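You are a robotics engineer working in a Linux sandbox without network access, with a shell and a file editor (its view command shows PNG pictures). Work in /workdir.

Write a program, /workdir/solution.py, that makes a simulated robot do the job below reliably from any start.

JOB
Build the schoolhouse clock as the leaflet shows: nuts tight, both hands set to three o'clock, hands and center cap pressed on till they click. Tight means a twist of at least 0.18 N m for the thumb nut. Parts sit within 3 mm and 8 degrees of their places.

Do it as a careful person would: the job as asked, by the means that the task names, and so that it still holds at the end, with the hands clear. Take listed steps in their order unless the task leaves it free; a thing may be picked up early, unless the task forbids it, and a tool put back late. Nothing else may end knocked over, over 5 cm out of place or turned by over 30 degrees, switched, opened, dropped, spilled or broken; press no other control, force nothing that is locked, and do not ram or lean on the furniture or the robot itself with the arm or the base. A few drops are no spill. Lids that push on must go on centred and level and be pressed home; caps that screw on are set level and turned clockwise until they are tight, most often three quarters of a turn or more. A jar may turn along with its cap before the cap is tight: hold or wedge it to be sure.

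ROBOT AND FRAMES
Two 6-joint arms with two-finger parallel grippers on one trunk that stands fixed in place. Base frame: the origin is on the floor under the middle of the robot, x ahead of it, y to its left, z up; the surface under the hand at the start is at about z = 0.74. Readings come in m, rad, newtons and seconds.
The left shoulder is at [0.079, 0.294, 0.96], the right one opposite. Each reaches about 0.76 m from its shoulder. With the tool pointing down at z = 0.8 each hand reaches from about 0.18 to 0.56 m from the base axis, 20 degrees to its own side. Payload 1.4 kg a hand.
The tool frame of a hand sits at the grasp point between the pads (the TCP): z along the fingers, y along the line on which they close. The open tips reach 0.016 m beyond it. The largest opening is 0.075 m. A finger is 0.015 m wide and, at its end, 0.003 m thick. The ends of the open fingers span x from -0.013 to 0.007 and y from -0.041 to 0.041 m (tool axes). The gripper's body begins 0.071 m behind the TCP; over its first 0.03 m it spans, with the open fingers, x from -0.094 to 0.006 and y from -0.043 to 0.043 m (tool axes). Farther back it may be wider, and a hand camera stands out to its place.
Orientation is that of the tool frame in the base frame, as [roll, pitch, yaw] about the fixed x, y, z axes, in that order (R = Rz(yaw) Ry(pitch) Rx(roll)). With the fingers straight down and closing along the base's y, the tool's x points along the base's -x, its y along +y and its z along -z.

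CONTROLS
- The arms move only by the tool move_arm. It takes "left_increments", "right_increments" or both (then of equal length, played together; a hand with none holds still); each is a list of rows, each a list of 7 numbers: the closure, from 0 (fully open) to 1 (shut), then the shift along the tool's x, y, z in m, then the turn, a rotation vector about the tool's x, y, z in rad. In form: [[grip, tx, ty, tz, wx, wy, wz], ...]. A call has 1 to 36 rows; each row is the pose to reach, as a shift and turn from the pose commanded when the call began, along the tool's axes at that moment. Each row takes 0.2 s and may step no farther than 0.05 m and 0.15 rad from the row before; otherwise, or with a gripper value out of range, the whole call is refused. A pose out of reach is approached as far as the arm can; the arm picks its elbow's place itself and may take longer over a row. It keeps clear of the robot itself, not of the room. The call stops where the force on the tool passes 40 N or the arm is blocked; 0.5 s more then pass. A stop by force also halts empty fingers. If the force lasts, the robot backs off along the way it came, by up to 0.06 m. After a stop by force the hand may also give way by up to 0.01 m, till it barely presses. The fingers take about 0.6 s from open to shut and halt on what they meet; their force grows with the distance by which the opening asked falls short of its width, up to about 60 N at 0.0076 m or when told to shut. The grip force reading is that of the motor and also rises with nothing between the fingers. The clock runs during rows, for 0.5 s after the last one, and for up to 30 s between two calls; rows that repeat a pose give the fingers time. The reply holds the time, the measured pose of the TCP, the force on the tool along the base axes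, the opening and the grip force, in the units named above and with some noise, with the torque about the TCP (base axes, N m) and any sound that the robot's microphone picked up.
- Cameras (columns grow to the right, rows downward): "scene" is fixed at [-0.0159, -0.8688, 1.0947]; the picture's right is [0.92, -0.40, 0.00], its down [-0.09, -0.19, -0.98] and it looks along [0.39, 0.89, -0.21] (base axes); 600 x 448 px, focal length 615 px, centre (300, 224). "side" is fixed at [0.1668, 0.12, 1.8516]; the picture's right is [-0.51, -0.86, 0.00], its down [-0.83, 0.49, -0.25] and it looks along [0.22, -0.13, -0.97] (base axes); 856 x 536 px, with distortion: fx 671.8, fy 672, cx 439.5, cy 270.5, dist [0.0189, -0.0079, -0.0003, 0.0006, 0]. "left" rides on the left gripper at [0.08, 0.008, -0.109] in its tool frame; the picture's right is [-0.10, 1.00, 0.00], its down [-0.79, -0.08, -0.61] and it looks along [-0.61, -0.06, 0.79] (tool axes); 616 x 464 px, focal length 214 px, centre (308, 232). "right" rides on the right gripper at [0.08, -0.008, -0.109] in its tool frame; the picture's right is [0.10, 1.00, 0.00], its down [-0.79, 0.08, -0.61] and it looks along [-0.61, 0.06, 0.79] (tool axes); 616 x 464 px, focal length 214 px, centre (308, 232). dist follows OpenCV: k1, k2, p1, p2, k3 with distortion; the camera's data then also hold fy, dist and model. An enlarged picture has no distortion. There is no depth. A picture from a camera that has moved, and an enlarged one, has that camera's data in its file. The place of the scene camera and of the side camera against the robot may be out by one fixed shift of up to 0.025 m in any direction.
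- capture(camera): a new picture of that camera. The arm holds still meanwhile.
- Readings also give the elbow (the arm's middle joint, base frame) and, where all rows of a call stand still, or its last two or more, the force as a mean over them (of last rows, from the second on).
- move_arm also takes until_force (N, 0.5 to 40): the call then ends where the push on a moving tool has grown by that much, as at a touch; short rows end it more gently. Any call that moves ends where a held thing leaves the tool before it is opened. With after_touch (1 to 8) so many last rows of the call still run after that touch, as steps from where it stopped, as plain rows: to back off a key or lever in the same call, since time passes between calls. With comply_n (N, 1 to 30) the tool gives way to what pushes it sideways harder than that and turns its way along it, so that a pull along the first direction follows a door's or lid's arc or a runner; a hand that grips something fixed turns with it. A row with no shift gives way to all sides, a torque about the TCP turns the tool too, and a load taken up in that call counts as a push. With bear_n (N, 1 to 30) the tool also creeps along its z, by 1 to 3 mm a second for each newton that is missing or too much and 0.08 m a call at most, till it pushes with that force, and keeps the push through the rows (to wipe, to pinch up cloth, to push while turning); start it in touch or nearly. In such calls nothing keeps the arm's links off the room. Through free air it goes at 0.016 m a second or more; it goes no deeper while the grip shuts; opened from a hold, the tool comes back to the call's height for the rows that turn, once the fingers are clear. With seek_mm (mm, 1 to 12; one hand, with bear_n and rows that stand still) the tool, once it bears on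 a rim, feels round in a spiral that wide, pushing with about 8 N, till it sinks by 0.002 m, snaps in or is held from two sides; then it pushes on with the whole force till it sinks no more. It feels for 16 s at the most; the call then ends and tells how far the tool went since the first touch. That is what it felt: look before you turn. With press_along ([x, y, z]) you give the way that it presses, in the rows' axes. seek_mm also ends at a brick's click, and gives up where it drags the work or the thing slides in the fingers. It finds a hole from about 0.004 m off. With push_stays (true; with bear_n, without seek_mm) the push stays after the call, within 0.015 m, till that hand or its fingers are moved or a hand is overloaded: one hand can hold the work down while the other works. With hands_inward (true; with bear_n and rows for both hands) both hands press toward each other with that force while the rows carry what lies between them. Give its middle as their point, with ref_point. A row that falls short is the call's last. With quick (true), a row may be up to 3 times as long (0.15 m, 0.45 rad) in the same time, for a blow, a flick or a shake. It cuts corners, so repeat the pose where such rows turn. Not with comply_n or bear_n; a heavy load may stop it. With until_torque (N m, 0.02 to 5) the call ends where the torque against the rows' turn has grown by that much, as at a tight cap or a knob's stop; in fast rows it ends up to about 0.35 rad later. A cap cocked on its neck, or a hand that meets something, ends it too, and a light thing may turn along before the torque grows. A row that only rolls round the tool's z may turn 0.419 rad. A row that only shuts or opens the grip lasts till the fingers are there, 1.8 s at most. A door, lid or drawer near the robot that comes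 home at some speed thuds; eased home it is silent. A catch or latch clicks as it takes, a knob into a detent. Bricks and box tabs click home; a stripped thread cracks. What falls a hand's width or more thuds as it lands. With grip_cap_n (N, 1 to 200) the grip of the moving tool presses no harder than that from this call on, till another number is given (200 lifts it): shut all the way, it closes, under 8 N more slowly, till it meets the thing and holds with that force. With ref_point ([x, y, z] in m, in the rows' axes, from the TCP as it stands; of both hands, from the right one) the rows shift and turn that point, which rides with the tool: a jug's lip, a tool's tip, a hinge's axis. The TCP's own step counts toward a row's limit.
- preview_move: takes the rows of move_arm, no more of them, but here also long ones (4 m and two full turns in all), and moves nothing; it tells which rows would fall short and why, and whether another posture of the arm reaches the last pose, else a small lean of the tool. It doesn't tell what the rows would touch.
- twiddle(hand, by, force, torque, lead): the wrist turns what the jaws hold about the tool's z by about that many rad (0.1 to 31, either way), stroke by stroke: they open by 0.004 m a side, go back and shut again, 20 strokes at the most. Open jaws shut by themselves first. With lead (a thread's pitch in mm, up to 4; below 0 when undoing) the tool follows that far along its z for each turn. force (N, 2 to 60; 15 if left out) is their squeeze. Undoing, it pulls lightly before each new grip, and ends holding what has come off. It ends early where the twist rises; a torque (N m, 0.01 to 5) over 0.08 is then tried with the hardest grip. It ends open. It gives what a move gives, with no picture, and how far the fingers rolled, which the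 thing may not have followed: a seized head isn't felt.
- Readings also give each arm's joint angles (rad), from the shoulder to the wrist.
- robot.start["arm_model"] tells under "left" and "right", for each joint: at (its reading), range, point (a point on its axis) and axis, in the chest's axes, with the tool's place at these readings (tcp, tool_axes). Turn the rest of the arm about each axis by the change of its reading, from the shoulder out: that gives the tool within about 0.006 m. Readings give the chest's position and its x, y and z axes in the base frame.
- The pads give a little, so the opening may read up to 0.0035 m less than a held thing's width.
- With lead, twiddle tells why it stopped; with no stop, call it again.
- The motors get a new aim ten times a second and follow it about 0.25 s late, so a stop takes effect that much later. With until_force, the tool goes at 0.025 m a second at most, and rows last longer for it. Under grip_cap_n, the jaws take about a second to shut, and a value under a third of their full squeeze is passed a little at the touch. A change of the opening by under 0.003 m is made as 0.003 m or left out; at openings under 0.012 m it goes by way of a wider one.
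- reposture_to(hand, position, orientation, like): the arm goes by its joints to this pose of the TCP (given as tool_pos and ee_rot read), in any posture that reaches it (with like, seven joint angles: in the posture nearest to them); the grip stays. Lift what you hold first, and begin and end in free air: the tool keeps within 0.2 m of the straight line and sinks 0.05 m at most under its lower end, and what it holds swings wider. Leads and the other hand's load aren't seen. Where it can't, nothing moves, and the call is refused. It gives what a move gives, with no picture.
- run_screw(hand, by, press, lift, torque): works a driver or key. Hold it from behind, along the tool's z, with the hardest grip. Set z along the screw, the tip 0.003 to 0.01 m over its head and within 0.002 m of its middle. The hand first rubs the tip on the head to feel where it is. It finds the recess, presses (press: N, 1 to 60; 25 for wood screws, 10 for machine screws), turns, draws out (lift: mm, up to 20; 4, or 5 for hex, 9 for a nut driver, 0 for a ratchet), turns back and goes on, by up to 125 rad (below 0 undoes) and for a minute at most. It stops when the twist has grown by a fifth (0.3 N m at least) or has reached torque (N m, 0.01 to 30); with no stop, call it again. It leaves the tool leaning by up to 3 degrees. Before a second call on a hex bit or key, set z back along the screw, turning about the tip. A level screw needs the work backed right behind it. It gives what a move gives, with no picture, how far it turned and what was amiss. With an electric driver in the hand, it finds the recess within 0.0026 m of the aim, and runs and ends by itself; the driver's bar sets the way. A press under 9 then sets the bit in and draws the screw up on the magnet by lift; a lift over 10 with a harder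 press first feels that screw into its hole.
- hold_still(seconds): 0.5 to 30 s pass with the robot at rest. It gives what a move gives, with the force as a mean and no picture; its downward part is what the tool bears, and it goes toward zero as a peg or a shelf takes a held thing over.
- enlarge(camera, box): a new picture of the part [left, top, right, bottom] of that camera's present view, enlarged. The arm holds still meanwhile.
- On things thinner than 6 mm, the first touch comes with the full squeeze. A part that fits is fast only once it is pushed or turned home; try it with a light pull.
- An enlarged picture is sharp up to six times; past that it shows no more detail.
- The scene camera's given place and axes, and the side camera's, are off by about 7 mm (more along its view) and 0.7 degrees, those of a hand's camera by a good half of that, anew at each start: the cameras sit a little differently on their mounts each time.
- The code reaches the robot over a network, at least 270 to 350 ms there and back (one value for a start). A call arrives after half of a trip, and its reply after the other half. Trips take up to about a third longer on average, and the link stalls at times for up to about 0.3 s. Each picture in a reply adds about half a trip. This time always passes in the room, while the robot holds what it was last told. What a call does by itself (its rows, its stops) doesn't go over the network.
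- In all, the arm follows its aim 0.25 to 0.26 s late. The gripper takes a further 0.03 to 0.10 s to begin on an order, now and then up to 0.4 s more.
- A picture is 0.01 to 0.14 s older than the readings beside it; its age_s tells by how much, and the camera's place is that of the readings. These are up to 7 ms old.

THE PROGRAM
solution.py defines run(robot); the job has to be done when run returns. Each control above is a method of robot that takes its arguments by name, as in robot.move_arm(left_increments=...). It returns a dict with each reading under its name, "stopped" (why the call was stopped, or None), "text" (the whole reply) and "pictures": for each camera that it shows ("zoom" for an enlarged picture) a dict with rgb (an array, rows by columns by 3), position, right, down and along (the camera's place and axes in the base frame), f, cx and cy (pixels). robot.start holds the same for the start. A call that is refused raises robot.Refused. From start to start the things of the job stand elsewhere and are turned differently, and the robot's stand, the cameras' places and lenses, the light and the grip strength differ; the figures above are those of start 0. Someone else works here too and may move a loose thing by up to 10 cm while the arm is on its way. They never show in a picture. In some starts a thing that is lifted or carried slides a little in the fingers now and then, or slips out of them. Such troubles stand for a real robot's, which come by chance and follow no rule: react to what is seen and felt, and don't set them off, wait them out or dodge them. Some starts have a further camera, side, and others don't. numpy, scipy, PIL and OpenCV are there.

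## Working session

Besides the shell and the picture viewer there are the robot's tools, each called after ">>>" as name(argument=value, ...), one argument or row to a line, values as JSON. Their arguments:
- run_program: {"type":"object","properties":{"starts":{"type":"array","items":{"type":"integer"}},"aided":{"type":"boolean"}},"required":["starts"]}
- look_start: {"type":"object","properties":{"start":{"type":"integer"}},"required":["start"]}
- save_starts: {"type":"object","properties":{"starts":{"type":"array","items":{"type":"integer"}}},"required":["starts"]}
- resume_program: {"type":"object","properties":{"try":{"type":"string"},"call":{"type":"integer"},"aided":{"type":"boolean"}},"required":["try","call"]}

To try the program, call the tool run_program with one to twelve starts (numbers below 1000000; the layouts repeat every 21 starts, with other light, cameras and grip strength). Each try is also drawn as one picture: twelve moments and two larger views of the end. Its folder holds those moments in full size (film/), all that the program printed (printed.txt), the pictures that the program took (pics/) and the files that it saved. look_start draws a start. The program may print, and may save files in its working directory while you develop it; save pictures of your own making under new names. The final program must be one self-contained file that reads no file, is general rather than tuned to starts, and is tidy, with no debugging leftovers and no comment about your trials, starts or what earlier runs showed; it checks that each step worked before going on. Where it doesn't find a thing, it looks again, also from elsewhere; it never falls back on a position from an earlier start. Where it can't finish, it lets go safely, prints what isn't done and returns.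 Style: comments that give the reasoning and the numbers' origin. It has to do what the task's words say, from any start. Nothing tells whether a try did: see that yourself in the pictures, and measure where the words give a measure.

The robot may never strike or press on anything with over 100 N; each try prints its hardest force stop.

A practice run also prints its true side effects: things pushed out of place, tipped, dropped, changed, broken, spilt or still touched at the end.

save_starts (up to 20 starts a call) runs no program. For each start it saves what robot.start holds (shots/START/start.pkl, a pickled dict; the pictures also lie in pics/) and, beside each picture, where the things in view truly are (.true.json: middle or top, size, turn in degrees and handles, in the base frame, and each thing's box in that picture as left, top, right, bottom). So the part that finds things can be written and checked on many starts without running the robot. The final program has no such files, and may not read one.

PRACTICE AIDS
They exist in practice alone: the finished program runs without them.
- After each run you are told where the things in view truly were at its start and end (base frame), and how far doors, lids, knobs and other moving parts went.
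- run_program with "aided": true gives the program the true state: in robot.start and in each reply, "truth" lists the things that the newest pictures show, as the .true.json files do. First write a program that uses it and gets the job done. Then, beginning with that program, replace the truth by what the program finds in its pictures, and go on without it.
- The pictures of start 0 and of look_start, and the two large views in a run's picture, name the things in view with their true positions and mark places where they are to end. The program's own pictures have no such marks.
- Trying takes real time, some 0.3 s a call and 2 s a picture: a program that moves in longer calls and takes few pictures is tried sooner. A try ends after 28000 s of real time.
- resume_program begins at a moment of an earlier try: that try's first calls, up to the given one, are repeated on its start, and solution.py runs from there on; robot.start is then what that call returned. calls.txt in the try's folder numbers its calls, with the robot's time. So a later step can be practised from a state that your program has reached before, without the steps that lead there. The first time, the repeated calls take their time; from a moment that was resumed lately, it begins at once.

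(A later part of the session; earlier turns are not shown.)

```bash
cd /workdir && cat src/h_plan.py src/j_job.py
```

```text
# ---------------------------------------------------------------- planning
# Efforts are arrays over arm, yaw of the grasp on the part, and tilt.  0 is
# comfortable, 1 is at the edge of what works, and infinity is impossible.

YAWS = np.arange(24) * np.pi / 12
TILTS = np.array([0, 0.2, 0.4, 0.55, 0.7, 0.8])    # beyond, the camera meets the table
TURNED = (np.arange(24)[:, None] + np.arange(24)) % 24
STAGING = 1.2          # the effort of setting a part down on the way
# The width (mm) of what the fingers grip, and their tips' height on the part:
# the back's long pin, the gears' tubes and pinion, the dial's ring, the hubs.
GRIPS = {"back": (6, 28), "minute gear": (12, 20), "double gear": (14, 7.5),
         "hour gear": (21, 9), "dial": (50, 6), "nut": (25, 3), "hour hand": (27, 2.5),
         "minute hand": (20, 2.5), "cap": (17, 2.5)}
# Each part's place on the back (mm), its turn there (None if it is round), and
# the heights at which it hovers, meets what it goes on, and ends.
SEATS = {
    "minute gear": ((0, 0), None, 75, LONG_PIN_TOP, PLATE_TOP),
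    "double gear": (SHORT_PIN, None, 68, SHORT_PIN_TOP, PLATE_TOP),
    "hour gear": ((0, 0), None, 75, 46.1, 14.7),
    "dial": ((0, 0), 0, 75, STUD_TOP, POST_TOP),
    "nut": (None, None, 50, STUD_TOP, POST_TOP + DIAL_TOP),
    "hour hand": ((0, 0), 0, 78, 45, 36.6),
    "minute hand": ((0, 0), np.pi / 2, 78, 54.1, 46),
    "cap": ((0, 0), None, 78, LONG_PIN_TOP, 55),
}
PRESSED = ("hour hand", "minute hand", "cap")
ROUND = [name for name, seat in SEATS.items() if seat[1] is None]
CLOCK_RADIUS = 0.115
HOLD_PUSH = 18         # N; with 16 N the clock stood 0.33 N m before it slid
TIGHT = 0.33           # N m as read; the task's 0.18, the wrist's friction and noise
STROKE = 1.8           # a nut is turned from this roll to its opposite
NUT_OPENING = 0.042


def grasp(name, yaw, tilt):
    """The tool's pose in the part's frame.

    A leaning finger reaches lowest with its front corner, so the more it
    leans, the nearer that corner is brought to the part's axis.
    """
    R, tilt = tool_axes(yaw, tilt), np.asarray(tilt, float)[..., None]
    ahead = 0.0055 * np.minimum(tilt / 0.7, 1)
    height = GRIPS[name][1] * MM + (0.0065 - ahead) * np.sin(tilt)
    return pose(R, height * (0, 0, 1) - ahead * R[..., 0] - TIP_Z * R[..., 2])


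def opening_for(name):
    return GRIPS[name][0] * MM + 0.018


def headroom(name):
    """How far the fingers must rise from their grasp to pass over the part."""
    return corners(SHAPES[name], np.eye(4))[:, 2].max() - GRIPS[name][1] * MM + 0.014


def strain(margin):
    """Effort from a margin that is 0 at the limit and 1 where it is ample."""
    return np.where(margin < 0, np.inf, np.maximum(1 - margin, 0) ** 2)


def effort(arm, T, opening, obstacles, rise):
    """Of working at tool pose(s) T, and of coming down to there from rise above."""
    q, stretch = inverse(arm.base, np.stack([T, shift(z=rise) @ T]))
    q = q - arm.flaws[:6]
    joint_room = np.minimum(q - LOWEST, HIGHEST - q).min((0, -1))
    total = strain((stretch.min(0) - 0.012) / 0.025) + strain((joint_room - 0.08) / 0.2)
    able = np.isfinite(total)
    total[able] += strain((obstacles.clearance(arm, T[able], opening) - 0.002) / 0.012)
    return total


def chain(first, second):
    """Efforts by arm, yaw, turn and tilt of one grasp used at two places."""
    return first[:, :, None] + second[:, TURNED]


def least(efforts):
    return np.unravel_index(np.argmin(efforts), efforts.shape)


def hold_points():
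    """Spots on the dial's face, off its ring, that do not tip it off the posts."""
    grid = (np.indices((19, 19)).reshape(2, -1).T - 9) * 7.0
    posts = np.array(POSTS, np.float32)
    inside = np.array([cv2.pointPolygonTest(posts, tuple(p), True) > 9 for p in grid])
    grid = grid[inside & (norm(grid, axis=1) > 36) & (cdist(grid, posts).min(1) > 23)]
    return np.c_[grid, np.full(len(grid), POST_TOP + DIAL_TOP)] * MM


def stroke_poses(arm, tips, rolls):
    """The tool upright over a nut, with the fingertips at the point tips."""
    return pose(tool_axes(arm.azimuth(tips) + np.asarray(rolls) + arm.flaws[5]), tips + (0, 0, TIP_Z))


class Planner(Bench):
    """Chooses where the clock is built, and by which arm and grasp a part gets there."""

    def __init__(self, robot):
        super().__init__(robot)
        self.station = None
        self.shunned = []      # (arm, tool pose) of grasps that have failed

    def efforts(self, name, T, obstacles, rise):
        """Of all grasps of a part at pose T."""
        tools = T @ grasp(name, YAWS[:, None], TILTS + np.zeros((24, 1)))
        total = np.array([effort(arm, tools, opening_for(name), obstacles, rise)
                          + 0.05 * np.minimum(arm.joints(tools)[..., 5] ** 2, 4)
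                          for arm in self.arms])
        for arm, failed in self.shunned:
            total[self.arms.index(arm)] += 1.5 * (
                (norm(tools[..., :3, 3] - failed[:3, 3], axis=-1) < 0.02)
                & (norm(tools[..., :3, :3] - failed[:3, :3], axis=(-1, -2)) < 0.45))
        return total + 0.3 * TILTS

    def graspable(self, name):
        """A clock hand is gripped across its stem."""
        return np.where(name.endswith("hand") & (np.abs(np.cos(YAWS)) < 0.8), np.inf, 0)[:, None]

    def pick_efforts(self, part):
        # Of the part itself only the back's studs can be in the way.
        obstacles = self.obstacles([] if part is self.back else [part],
                                   part.pose[:3, 3] if part is self.back else None, True)
        return self.graspable(part.name) + self.efforts(part.name, part.pose, obstacles,
                                                        headroom(part.name) + 0.01)

    def seat_efforts(self, name, clock, place=(0, 0), obstacles=None):
        """Of fitting a part on the clock; what is pressed or screwed needs an upright tool."""
        own, turn, hover, _, final = SEATS[name]
        T = on_table(clock) @ shift(*np.r_[own or place, final + 6] * MM) @ spin(turn or 0)
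        obstacles = obstacles or self.obstacles(axis=T[:3, 3], resting=True)
        total = self.efforts(name, T, obstacles, (hover - final - 6) * MM) + 2 * TILTS ** 2
        if name in PRESSED + ("nut",):
            total[..., 1:] = np.inf
        return total

    def free_spots(self, name, without, towards):
        """Places off the station with room for a part, the handiest first."""
        taken = ~self.room.bare | (heights_of(
            [piece for part, T in self.placed() if part is not without
             for piece, _ in moved(part.shape, T)]) > 0)
        if name != "back":
            taken |= norm(GRID - self.station, axis=2) < CLOCK_RADIUS
        spots = GRID[::6, ::6].reshape(-1, 2)
        room = distance_to(taken)[::6, ::6].ravel() - extent(name)
        reach = cdist(spots, [arm.base[:2] for arm in self.arms])
        score = (np.minimum(room, 0.03) - 0.5 * np.maximum(reach.min(1) - 0.44, 0)
                 - 0.05 * norm(spots - towards[:2], axis=1))
        able = (room > 0.006) & (reach.min(1) < 0.62)
        return spots[able][np.argsort(-score[able])]

    def plan_staging(self, part, picks, seats):
        """The best place at which to set a part down on its way to the clock.

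        Gives the effort of the whole way, and the first move: arm, yaw, tilt, pose.
        """
        name, best, tried = part.name, (np.inf, None), []
        obstacles = self.obstacles([part], resting=True)
        if name in ROUND:
            seats = np.broadcast_to(seats.min(1, keepdims=True), seats.shape)
        for spot in self.free_spots(name, part, self.station):
            if len(tried) < 50 and all(norm(spot - other) > 0.03 for other in tried):
                tried.append(spot)
                T = pose(part.pose[:3, :3], np.r_[spot, TABLE])
                there = self.efforts(name, T, obstacles, headroom(name) + 0.01)
                onward = chain(seats + self.graspable(name), there).min((0, 1, 3))
                # If no arm can take it on from there, it shall at least come nearer.
                onward = np.minimum(onward, 8 + 10 * norm(spot - self.station))
                total = chain(picks, there) + onward[:, None] + STAGING
                a, yaw, turn, tilt = at = least(total)
                if total[at] < best[0]:
                    best = (total[at], (self.arms[a], YAWS[yaw], TILTS[tilt], T @ spin(YAWS[turn])))
        return best

    def plan_station(self):
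        """Where one arm reaches the clock upright, the other leaning, and little is in the way."""
        spots = GRID[::3, ::3].reshape(-1, 2)
        near, far = np.sort(cdist(spots, [arm.base[:2] for arm in self.arms]), 1).T
        fixed = self.room.heights > 0
        if self.dial.pose is not None:
            fixed = fixed | (heights_of([corners(self.dial.shape, self.dial.pose)]) > 0)
        depth, across = (spots @ self.room.axes).T
        total = (3 * strain((0.462 - near) / 0.05) + strain((near - 0.3) / 0.05)
                 + 2 * strain((0.62 - far) / 0.14)
                 + strain((depth - self.room.edge - 0.085) / 0.025)
                 + strain((self.room.ends[1] - across - 0.16) / 0.05)
                 + strain((across - self.room.ends[0] - 0.16) / 0.05)
                 + strain((distance_to(fixed)[cell(spots)] - CLOCK_RADIUS - 0.003) / 0.02))
        for part in self.parts[2:]:
            total += 0.25 * self.in_the_way(part, spots)
        log("station", spots[np.argmin(total)], total.min(), near[np.argmin(total)], far[np.argmin(total)])  #dev
        if not np.isfinite(total.min()):
            raise Trouble("there is no place within reach to build the clock")
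        return spots[np.argmin(total)]

    def in_the_way(self, part, station):
        if part.pose is None:
            return False
        outline = corners(part.shape, part.pose)[::4, :2]
        return cdist(np.atleast_2d(station), outline).min(1) < CLOCK_RADIUS + 0.005

    def plan_hold(self, arm, clock, nut, obstacles):
        """Effort and pose of the hand that holds the dial down, beside the one on the nut."""
        points = apply(clock, hold_points())
        swing, tilt, roll = np.meshgrid((-0.7, -0.35, 0, 0.35, 0.7), (0.5, 0.7, 0.85),
                                        (-1.5, -0.8, 0, 0.8, 1.5))
        R = (tool_axes(arm.azimuth(clock[:3, 3]) + swing, tilt) @ about(2, roll)).reshape(-1, 3, 3)
        corner = np.c_[np.clip(-5 * R[:, 2, :2], -1, 1) * (0.006, 0.003), np.full(len(R), TIP_Z)]
        T = pose(R, points[:, None] - np.einsum("nij,nj->ni", R, corner)).reshape(-1, 4, 4)
        T = T[norm(T[:, :2, 3] - nut[:2], axis=1) > 0.09]
        # The turning hand fills a body of revolution.
        centres, radii = hand_balls(NUT_OPENING)
        ring = np.c_[norm(centres[:, :2], axis=1), TIP_Z - centres[:, 2]]
        own, own_radii = hand_balls(0)
        balls = carried(T, own) - nut
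        balls = np.stack([norm(balls[..., :2], axis=-1), balls[..., 2]], -1).reshape(-1, 2)
        gap = ((cdist(balls, ring) - radii).min(1).reshape(len(T), -1) - own_radii).min(1)
        total = 2 * strain((gap - 0.008) / 0.035)
        able = np.isfinite(total)
        total[able] += effort(arm, shift(z=0.008) @ T[able], 0, obstacles, 0.03)
        for failed_arm, failed in self.shunned:
            total += 1.5 * (failed_arm is arm) * (norm(T - failed, axis=(1, 2)) < 0.4)
        # To push, the soft wrist aims far below the dial, and that aim must be allowed too.
        for k in np.argsort(total)[:np.isfinite(total).sum()]:
            q = arm.joints(arm.nominal(T[k]))
            q = q + arm.bend(q, HOLD_PUSH)
            if ((off_platform(apply(forward(arm.base, q), own)) > own_radii).all()
                    and (q > LOWEST).all() and (q < HIGHEST).all()):
                self.gap = gap[k]  #dev
                return total[k], T[k]
        return np.inf, None

    def plan_nut(self, posts, turns):
        """Gives effort, the clock's pose, the post, the turning arm and the holder's pose."""
        best, present = (np.inf,), self.back.pose
        for turn in turns:
            clock = on_table(present)
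            if turn:
                clock = pose(about(2, yaw_of(present) + turn), np.r_[self.station, TABLE])
            self.back.pose = clock
            obstacles, self.back.pose = self.obstacles(resting=True), present
            for post in posts:
                tips = apply(clock, np.r_[post, POST_TOP + DIAL_TOP + 3] * MM)
                for arm in self.arms:
                    poses = stroke_poses(arm, tips + (0, 0, 0.016), np.linspace(-1.6, 1.6, 7))
                    total = (effort(arm, poses, NUT_OPENING, obstacles, 0.005).max()
                             + (STAGING + 0.1 * abs(turn) if turn else 0))
                    if total < best[0]:
                        more, hold = self.plan_hold(self.other(arm), clock, tips, obstacles)
                        if total + more < best[0]:
                            best = (total + more, clock, post, arm, hold)
                            self.best_gap = self.gap  #dev
        return best


# --------------------------------------------------------------------- job

ORDER = ("minute gear", "double gear", "hour gear", "dial", "nut", "nut", "nut",
         "hour hand", "minute hand", "cap")


class Job(Builder):

    def step(self, name):
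        if name == "nut":
            self.fit_nut()
        else:
            self.fit_part(next(part for part in self.parts if part.name == name))

    def build(self, first=0):
        if self.room is None:
            self.survey()
            checkpoint(self, -1)  #dev
        if self.station is None:
            self.set_up()
        for k, name in enumerate(ORDER):
            if k >= first:
                checkpoint(self, k)  #dev
                self.shunned = []
                self.step(name)
        for arm in self.arms:
            self.rest(arm)


def run(robot):
    robot = Counted(robot)  #dev
    job = Job(robot)
    try:
        job.build()
    except Trouble as trouble:
        print("Not done:", trouble)
```

```bash
cd /workdir && cat src/i_moves.py
```

```text
# -------------------------------------------------------------- manoeuvres

class Fitting:
    """Brings what a hand holds down onto its pin or stud.  Heights are in mm.

    Every move leaves the joints somewhere in their slack, about 0.6 mm from
    where they should be, but the readings tell where.  So the part is tapped
    on lightly, again and again, wherever the hole is most likely to be.
    """

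    GRID = (np.indices((61, 61)).transpose(1, 2, 0) - 30) * 0.1

    def __init__(self, bench, arm, part, place, turn):
        self.bench, self.arm, self.part = bench, arm, part
        self.place, self.turn = np.array(place, float), turn
        self.hover, self.entry, self.final = SEATS[part.name][2:]
        self.wanted = np.zeros(2)          # where to land, from place
        self.lead = np.zeros(3)            # x, y and turn added to the aim
        square = (self.GRID ** 2).sum(2)
        self.odds = np.exp(-square / (2 * 0.6 ** 2)) + 0.05 * np.exp(-square / (2 * 1.5 ** 2))
        self.taps = 0

    def goal(self, height, turn=0.0):
        spot = np.r_[self.place + self.wanted + self.lead[:2], height] * MM
        return self.arm.tool_for(self.bench.back.pose @ shift(*spot)
                                 @ spin(self.turn + self.lead[2] + turn))

    def where(self):
        """The part's offset from its place, its height, and its turn from the right one."""
        T = inv(self.bench.back.pose) @ self.arm.tool @ self.arm.held
        turn = 0 if SEATS[self.part.name][1] is None else wrap(yaw_of(T) - self.turn)
        return T[:2, 3] / MM - self.place, T[2, 3] / MM, turn

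    @property
    def height(self):
        return self.where()[1]

    def move(self, heights, push=0.0, turns=0.0):
        self.arm.follow([self.goal(*row) for row in np.broadcast(heights, turns)], push=push)
        log("   at", *self.where(), "push", np.max(push), self.arm.reply[self.arm.side + "_ft_force"], said(self.arm.reply))  #dev

    def correct(self):
        """Most of a miss is chance, so only a part of it is made up for."""
        offset, _, turn = self.where()
        self.lead -= 0.35 * np.r_[offset - self.wanted, turn]

    def review(self, search=0.0):
        if self.part.name != "dial":       # which hides the back
            self.bench.see_clock(self.arm, search)
        if self.arm.load:
            self.bench.see_load(self.arm)

    def descend(self, height):
        """Go down in stages; False if something is in the way."""
        while self.height > height + 2.5:
            low = max(self.height - 12, height)
            self.move(np.linspace(self.height, low, 4)[1:])
            if self.height > low + 4.5:
                return False
            self.correct()
            if low == height:
                break
        return True

    def tap(self):
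        """Lift a little and land with about 3 N."""
        level = self.entry if self.descend(self.entry + 5) else self.height
        if self.taps % 4 == 0:
            self.review()
        self.taps += 1
        self.move(level + np.array([5, 5, 3, 1.5, 0, -1.5, -3]), (0, 0, 0, 0, 0, 1, 2))
        return self.where()[0]

    def rule_out(self, offset, catch):
        """The hole is hardly within catch (mm) of this offset; aim where it now may be."""
        self.odds *= 1 - 0.85 * (norm(self.GRID - offset, axis=2) < catch)
        self.wanted = self.GRID[least(-ndimage.gaussian_filter(self.odds, 5))]

    def find_hole(self):
        # Press fits have next to no lead-in; bores that turn have a millimetre.
        catch = 0.4 if self.part.name in PRESSED else 0.8
        for _ in range(45):
            offset = self.tap()
            if self.height < self.entry - 2:
                log("CAUGHT", self.part.name, self.taps, offset, "in tool", (inv(self.arm.tool) @ self.bench.back.pose)[:2, :2] @ offset)  #dev
                self.wanted = offset
                return
            self.correct()
            self.rule_out(offset, catch)
        raise Trouble(f"the {self.part.name} does not find its place")

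    def land(self, within):
        """Tap till the landing is this close (mm) to where it should be."""
        for k in range(12):
            offset = self.tap()
            if norm(offset - self.wanted) < within * (1 + 0.1 * k):
                break
            self.correct()
        return offset

    def slide_home(self):
        """Lower a gear or the dial, and wiggle it where teeth meet end on or it jams."""
        self.descend(self.final + 4)
        pitch = 0.2 if LOOKS[self.part.name][2] else 0.02
        for turn in (0, 0.5, 1, 1.5, 0.5, -0.5, -1, -1.5, 0, 1, 2, 0, -2, 0):
            self.move([max(self.height - 4, self.final - 1)] * 2, 2, turn * pitch)
            if self.height < self.final + 1.8:
                return
        raise Trouble(f"the {self.part.name} does not go down")

    def press(self, pushes):
        """Push harder and harder till the click; stop if the fingers slide down instead."""
        snaps, level = self.arm.snaps, max(self.height, self.final)
        for push in pushes:
            self.move([level], push)
            # The arm gives 0.14 mm to the newton more than its motors tell.
            if self.arm.snaps > snaps or self.height + 0.14 * push < self.final - 1.5:
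                break
        return self.arm.snaps > snaps


class Builder(Planner):

    axle = np.zeros(2)

    # Handling loose parts

    def close_in(self, arm, T):
        """Go the last bit to T, to within a finger's tolerance."""
        for _ in range(3):
            arm.settle(T, 0.006)
            miss = (arm.tool - T)[:3, 3]
            log("   close in", miss * 1e3)  #dev
            if norm(miss) < 0.002:
                break
        if miss[2] > 0.004:
            raise Trouble("the fingers came down on something")

    def grip(self, arm, part, T, H):
        """Take hold of the part, whose pose is T, with the grasp H."""
        self.close_in(arm, T @ H)
        arm.grasp, arm.held = H, inv(arm.tool) @ T
        arm.held[1, 3] = 0                 # the fingers centre it
        arm.set_fingers(0)
        log("grip", part.name, arm.width * 1e3)  #dev
        if abs(arm.width - GRIPS[part.name][0] * MM) > 0.005:
            raise Trouble(f"the fingers missed the {part.name}")

    def pick(self, arm, part, yaw, tilt):
        log("PICK", part.name, arm.side, yaw, tilt)  #dev
        H, planned, room = grasp(part.name, yaw, tilt), yaw_of(part.pose), headroom(part.name)

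        def phase():
            """A round part is taken as planned, whichever way its teeth stand."""
            return spin(part.name in ROUND and planned - yaw_of(part.pose))

        self.shunned.append((arm, part.pose @ H))
        self.rest(self.other(arm))
        self.go(arm, shift(z=room + 0.01) @ part.pose @ H, opening_for(part.name))
        self.watch(arm)
        self.locate(arm, part, 0.012)
        arm.settle(shift(z=room) @ part.pose @ phase() @ H)
        self.locate(arm, part, 0.004)
        self.grip(arm, part, part.pose, phase() @ H)
        arm.grasp, arm.load, part.pose = H, part, None
        arm.rise(0.022)
        self.see_load(arm)

    def let_go(self, arm, rise, wider=0.012):
        arm.ease()
        arm.set_fingers(arm.width + wider)
        arm.load = None
        arm.rise(rise)

    def put(self, arm, T):
        log("PUT", arm.load.name, mm(T))  #dev
        part = arm.load
        self.go(arm, arm.tool_for(shift(z=0.025) @ T))
        self.watch(arm)
        arm.settle(arm.tool_for(shift(z=0.025) @ T))
        self.see_load(arm)
        arm.follow([arm.tool_for(shift(z=z * MM) @ T) for z in (18, 12, 7, 4, 2, 0, -2, -3)])
        part.pose = on_table(arm.tool @ arm.held)
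        self.let_go(arm, headroom(part.name) + 0.003)
        self.locate(arm, part, 0.008)

    def carry(self, part, arm, yaw, tilt, T):
        self.pick(arm, part, yaw, tilt)
        self.put(arm, T)

    def prepare(self, part, seats):
        """Set the part down elsewhere, if need be, till one grasp takes it to its seat.

        Gives that grasp's arm, yaw and tilt, and the turn it will have on the seat.
        """
        for left in (3, 2, 1, 0):
            picks = self.pick_efforts(part)
            direct = chain(picks, seats)[:, :, :None if part.name in ROUND else 1]
            staged, move = np.inf, None
            if left and direct.min() > STAGING + 0.6:
                staged, move = self.plan_staging(part, picks, seats)
            log("PLAN", part.name, "pick", picks.min(), "seat", seats.min(), "direct", direct.min(), "staged", staged)  #dev
            if staged < direct.min():
                self.carry(part, *move)
            elif np.isfinite(direct.min()):
                a, yaw, turn, tilt = least(direct)
                return self.arms[a], YAWS[yaw], TILTS[tilt], YAWS[turn]
            else:
                break
        raise Trouble(f"the {part.name} cannot be reached")

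    # Placing the clock

    def set_up(self):
        """Clear the station and put the back there, turned as suits the dial."""
        self.station = self.plan_station()
        clock = pose(self.back.pose[:3, :3], np.r_[self.station, TABLE])
        bare = self.obstacles(self.parts, resting=True)
        for part in self.parts[2:]:
            if self.in_the_way(part, self.station):
                seats = self.seat_efforts(part.name, clock, obstacles=bare)
                _, move = self.plan_staging(part, self.pick_efforts(part), seats)
                if move is None:
                    raise Trouble(f"the {part.name} cannot be moved out of the way")
                self.carry(part, *move)
        there = self.efforts("back", clock, self.obstacles([self.back], resting=True),
                             headroom("back") + 0.01)
        onward = chain(self.pick_efforts(self.dial), self.seat_efforts("dial", clock, obstacles=bare))
        total = (chain(self.pick_efforts(self.back), there)
                 + (np.minimum(onward.min((0, 1, 3)), 10) + 0.05 * np.abs(wrap(YAWS)))[:, None])
        log("BACK", total.min())  #dev
        if not np.isfinite(total.min()):
            raise Trouble("the back cannot be reached")
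        a, yaw, turn, tilt = least(total)
        self.carry(self.back, self.arms[a], YAWS[yaw], TILTS[tilt], clock @ spin(YAWS[turn]))

    def slide_clock(self, clock):
        """Turn and shift the clock on the table, by the dial's ring."""
        log("SLIDE", mm(clock))  #dev
        seat = self.dial.seat
        obstacles = self.obstacles([p for p in self.parts if p is self.back or p.seat is not None],
                                   resting=True)
        total = sum(self.efforts("dial", on_table(T) @ seat, obstacles, 0.045) + TILTS
                    for T in (self.back.pose, clock))
        if not np.isfinite(total.min()):
            raise Trouble("the clock cannot be reached")
        a, yaw, tilt = least(total)
        arm, H = self.arms[a], grasp("dial", YAWS[yaw], TILTS[tilt])
        self.come_over(arm, seat @ H, 0.045, opening_for("dial"))
        self.grip(arm, self.dial, self.back.pose @ seat, H)
        start, tool = self.back.pose, arm.tool
        # Of the two ways round, take the one that the wrist can go.
        a, b = arm.joints(tool), arm.joints(clock @ seat @ H)
        rough = (b - a)[[0, 5]].sum()
        angle = rough + wrap(yaw_of(clock) - yaw_of(start) - rough)
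        way_there = np.r_[(clock - start)[:2, 3], 0]
        steps = 3 + int(max(abs(angle) / 0.1, norm(way_there) / 0.008))
        poses = [pose(about(2, t * angle) @ start[:3, :3], start[:3, 3] + t * way_there)
                 for t in np.linspace(0, 1, steps)]
        arm.follow([T @ inv(start) @ tool for T in poses])
        self.back.pose = on_table(arm.tool @ inv(tool) @ start)
        self.let_go(arm, 0.045)
        self.see_clock(arm)

    def come_over(self, arm, T, rise, opening):
        """Bring the empty hand to rest above the tool pose T of the clock's frame."""
        self.rest(self.other(arm))
        self.go(arm, shift(z=rise) @ self.back.pose @ T, opening)
        self.see_clock(arm)
        arm.settle(shift(z=rise) @ self.back.pose @ T)
        self.see_clock(arm, 0)

    # Fitting

    def approach(self, fitting):
        arm = fitting.arm
        self.go(arm, fitting.goal(fitting.hover))
        fitting.review(0.015)
        arm.settle(fitting.goal(fitting.hover))

    def see_axle(self, arm):
        """Where (mm) the gears' tubes stand against the dial, which has play on its studs."""
        view = arm.look(corners(AXLE, self.back.pose), 1.6)
        T, _ = match(view, AXLE, self.back.pose, 0.004)
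        T, share = fit(view, AXLE, T, (0.002, 0.002) + (1e-4,) * 4, (12, 8, 4, 3))
        snap("axle", view, (AXLE, T))  #dev
        offset = (inv(self.back.pose) @ T)[:2, 3] / MM
        log("AXLE", share, offset)  #dev
        return offset if share > 0.5 and norm(offset) < 2 else np.zeros(2)

    def fit_part(self, part):
        """Put a gear, the dial, a hand or the cap on."""
        place, turn, hover, _, final = SEATS[part.name]
        arm, yaw, tilt, more = self.prepare(part, self.seat_efforts(part.name, self.back.pose))
        turn = (turn or 0) + more
        if part.name in ("dial", "hour hand"):
            # These hide what they go on, so the hand looks first, from where it will be.
            T = shift(z=final * MM) @ grasp(part.name, yaw, tilt)
            self.come_over(arm, T, 0.042, opening_for(part.name))
        if part.name == "hour hand":
            self.axle = self.see_axle(arm)
        if part.name in PRESSED:
            place = self.axle
        self.pick(arm, part, yaw, tilt)
        fitting = Fitting(self, arm, part, place, turn)
        if part.name == "double gear":     # its wheel only just clears the minute gear's tube
            fitting.wanted = np.array([4.0, 0])
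        self.approach(fitting)
        fitting.descend(fitting.entry + 6)
        fitting.wanted = np.zeros(2)
        fitting.find_hole()
        if part.name in PRESSED:
            fitting.descend(final + 3)
            part.done = fitting.press(np.arange(4, 23, 1.5))
        else:
            fitting.slide_home()
        part.seat = shift(*np.r_[place, final] * MM) @ spin(
            yaw_of(inv(self.back.pose) @ arm.tool @ arm.held) if part.name in ROUND else turn)
        self.let_go(arm, (hover - final) * MM, 0.008)
        self.see_clock(arm)
        T = self.see_fitted(arm, part)
        part.done = part.done or part.name not in PRESSED

    def see_fitted(self, arm, part):
        """A fitted part's pose against its seat."""
        seat = self.back.pose @ part.seat
        if part is self.dial:
            return np.eye(4)
        T, share = self.measure(arm, part, seat, 0.004, (0.0005, 0.0005, 0.004, 0.002, 0.002, 0.2))
        log("FITTED", part.name, share, mm(inv(seat) @ T))  #dev
        return inv(seat) @ T

    def hold_down(self, arm, T):
        """Press on the dial at T (clock frame); else the clock would turn along with a nut."""
        self.shunned.append((arm, self.back.pose @ T))
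        self.come_over(arm, T, 0.025, 0)
        T = self.back.pose @ T
        arm.follow([shift(z=z * MM) @ T for z in (18, 12, 7, 3, 0, 0, 0, 0)],
                   push=(0, 0, 0, 0, 2, 7, 13, HOLD_PUSH))
        log("HOLD", mm(inv(T) @ arm.tool), arm.reply[arm.side + "_ft_force"])  #dev

    def fit_nut(self):
        """Start the handiest nut on the handiest free stud, and screw it down."""
        nuts = [part for part in self.parts if part.name == "nut"]
        posts = [post for post in POSTS if all(
            nut.seat is None or norm(nut.seat[:2, 3] / MM - post) > 10 for nut in nuts)]
        plan = self.plan_nut(posts, [0])
        log("NUT", plan[0], getattr(self, "best_gap", 0) * 1e3)  #dev
        if plan[0] > STAGING + 0.6:
            turned = self.plan_nut(posts, wrap(YAWS[1:]))
            log("NUT turned", turned[0], self.best_gap * 1e3)  #dev
            if turned[0] < plan[0]:
                self.slide_clock(turned[1])
                plan = self.plan_nut(posts, [0])
        if not np.isfinite(plan[0]):
            raise Trouble("no stud can be reached")
        _, clock, post, arm, hold = plan
        hold = inv(clock) @ hold
        seats = np.full((2, 24, len(TILTS)), np.inf)
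        seats[self.arms.index(arm), :, 0] = 0
        nut = min((nut for nut in nuts if nut.seat is None),
                  key=lambda nut: chain(self.pick_efforts(nut), seats).min())
        _, yaw, _, _ = self.prepare(nut, seats)
        self.pick(arm, nut, yaw, 0)
        stud = apply(self.back.pose, np.r_[post, STUD_TOP] * MM)
        turn = arm.azimuth(stud) + arm.flaws[5] + STROKE - yaw - yaw_of(self.back.pose)
        fitting = Fitting(self, arm, nut, post, turn)
        self.hold_down(self.other(arm), hold)
        self.approach(fitting)
        self.start_nut(fitting)
        self.screw_down(arm, nut)
        self.let_go(arm, 0.03)
        self.see_clock(arm, 0)
        self.see_fitted(arm, nut)
        self.rest(arm)
        self.other(arm).rise(0.03)

    def start_nut(self, fitting):
        """Turn the nut on the stud's end till a light pull no longer lifts it."""
        arm, turns = fitting.arm, np.linspace(0, -2 * STROKE, 28)
        for _ in range(6):
            offset = fitting.land(0.6)
            fitting.move(fitting.entry - 2, 1.5, turns)
            low = fitting.height
            fitting.move(low + np.array([1, 4, 7]), 0, turns[-1])
            log("STARTED?", offset, low, fitting.height)  #dev
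            if fitting.height < low + 3.5:
                fitting.part.seat = shift(*np.r_[fitting.place, fitting.final] * MM)
                fitting.move([low], 0, turns[-1])
                arm.load = None
                return
            fitting.move(fitting.entry + 7, 0, turns[::-1])
            fitting.rule_out(offset, 0.8)
        raise Trouble("the nut does not take the thread")

    def screw_down(self, arm, nut):
        """Turn the nut, stroke by stroke, till it is tight."""
        twists = [0]
        for stroke in range(18):           # it takes six turns, or eleven strokes
            arm.play([arm.reading], NUT_OPENING)
            rolls = np.linspace(arm.joints(arm.reading)[5], STROKE, 13)
            arm.follow(stroke_poses(arm, (self.back.pose @ nut.seat)[:3, 3] + (0, 0, 0.006), rolls),
                       quick=True)
            if stroke % 4 == 0 or twists[-1] > 0.1:
                self.see_clock(arm, 0)
            # With the tips 4 mm over its seat, the fingers have the nut at any height.
            T = pose(p=(self.back.pose @ nut.seat)[:3, 3])
            self.grip(arm, nut, T, inv(T) @ stroke_poses(arm, T[:3, 3] + (0, 0, 0.004), STROKE))
            poses = [T @ spin(turn) @ inv(T) @ arm.tool
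                     for turn in np.linspace(0, -2 * STROKE, 28)[1:]]
            while poses:
                # Once the nut is down, the twist grows by 0.02 N m with each row.
                rows = 3 if twists[-1] > 0.09 else 9 if stroke > 4 else 27
                arm.follow(poses[:rows])
                poses = poses[rows:]
                twists.append(arm.reply[arm.side + "_wrist_torque"][2])
                log("   twist", stroke, len(poses), twists[-1], "lag", (arm.joints(arm.reading) - arm.joints(arm.aim))[5] * 1e3, arm.reply[arm.side + "_ft_force"], said(arm.reply))  #dev
                if np.mean(twists[-2:]) > TIGHT or np.mean(twists[-8:]) > 0.8 * TIGHT:
                    nut.done = True
                    return
        raise Trouble("the nut does not get tight")
```

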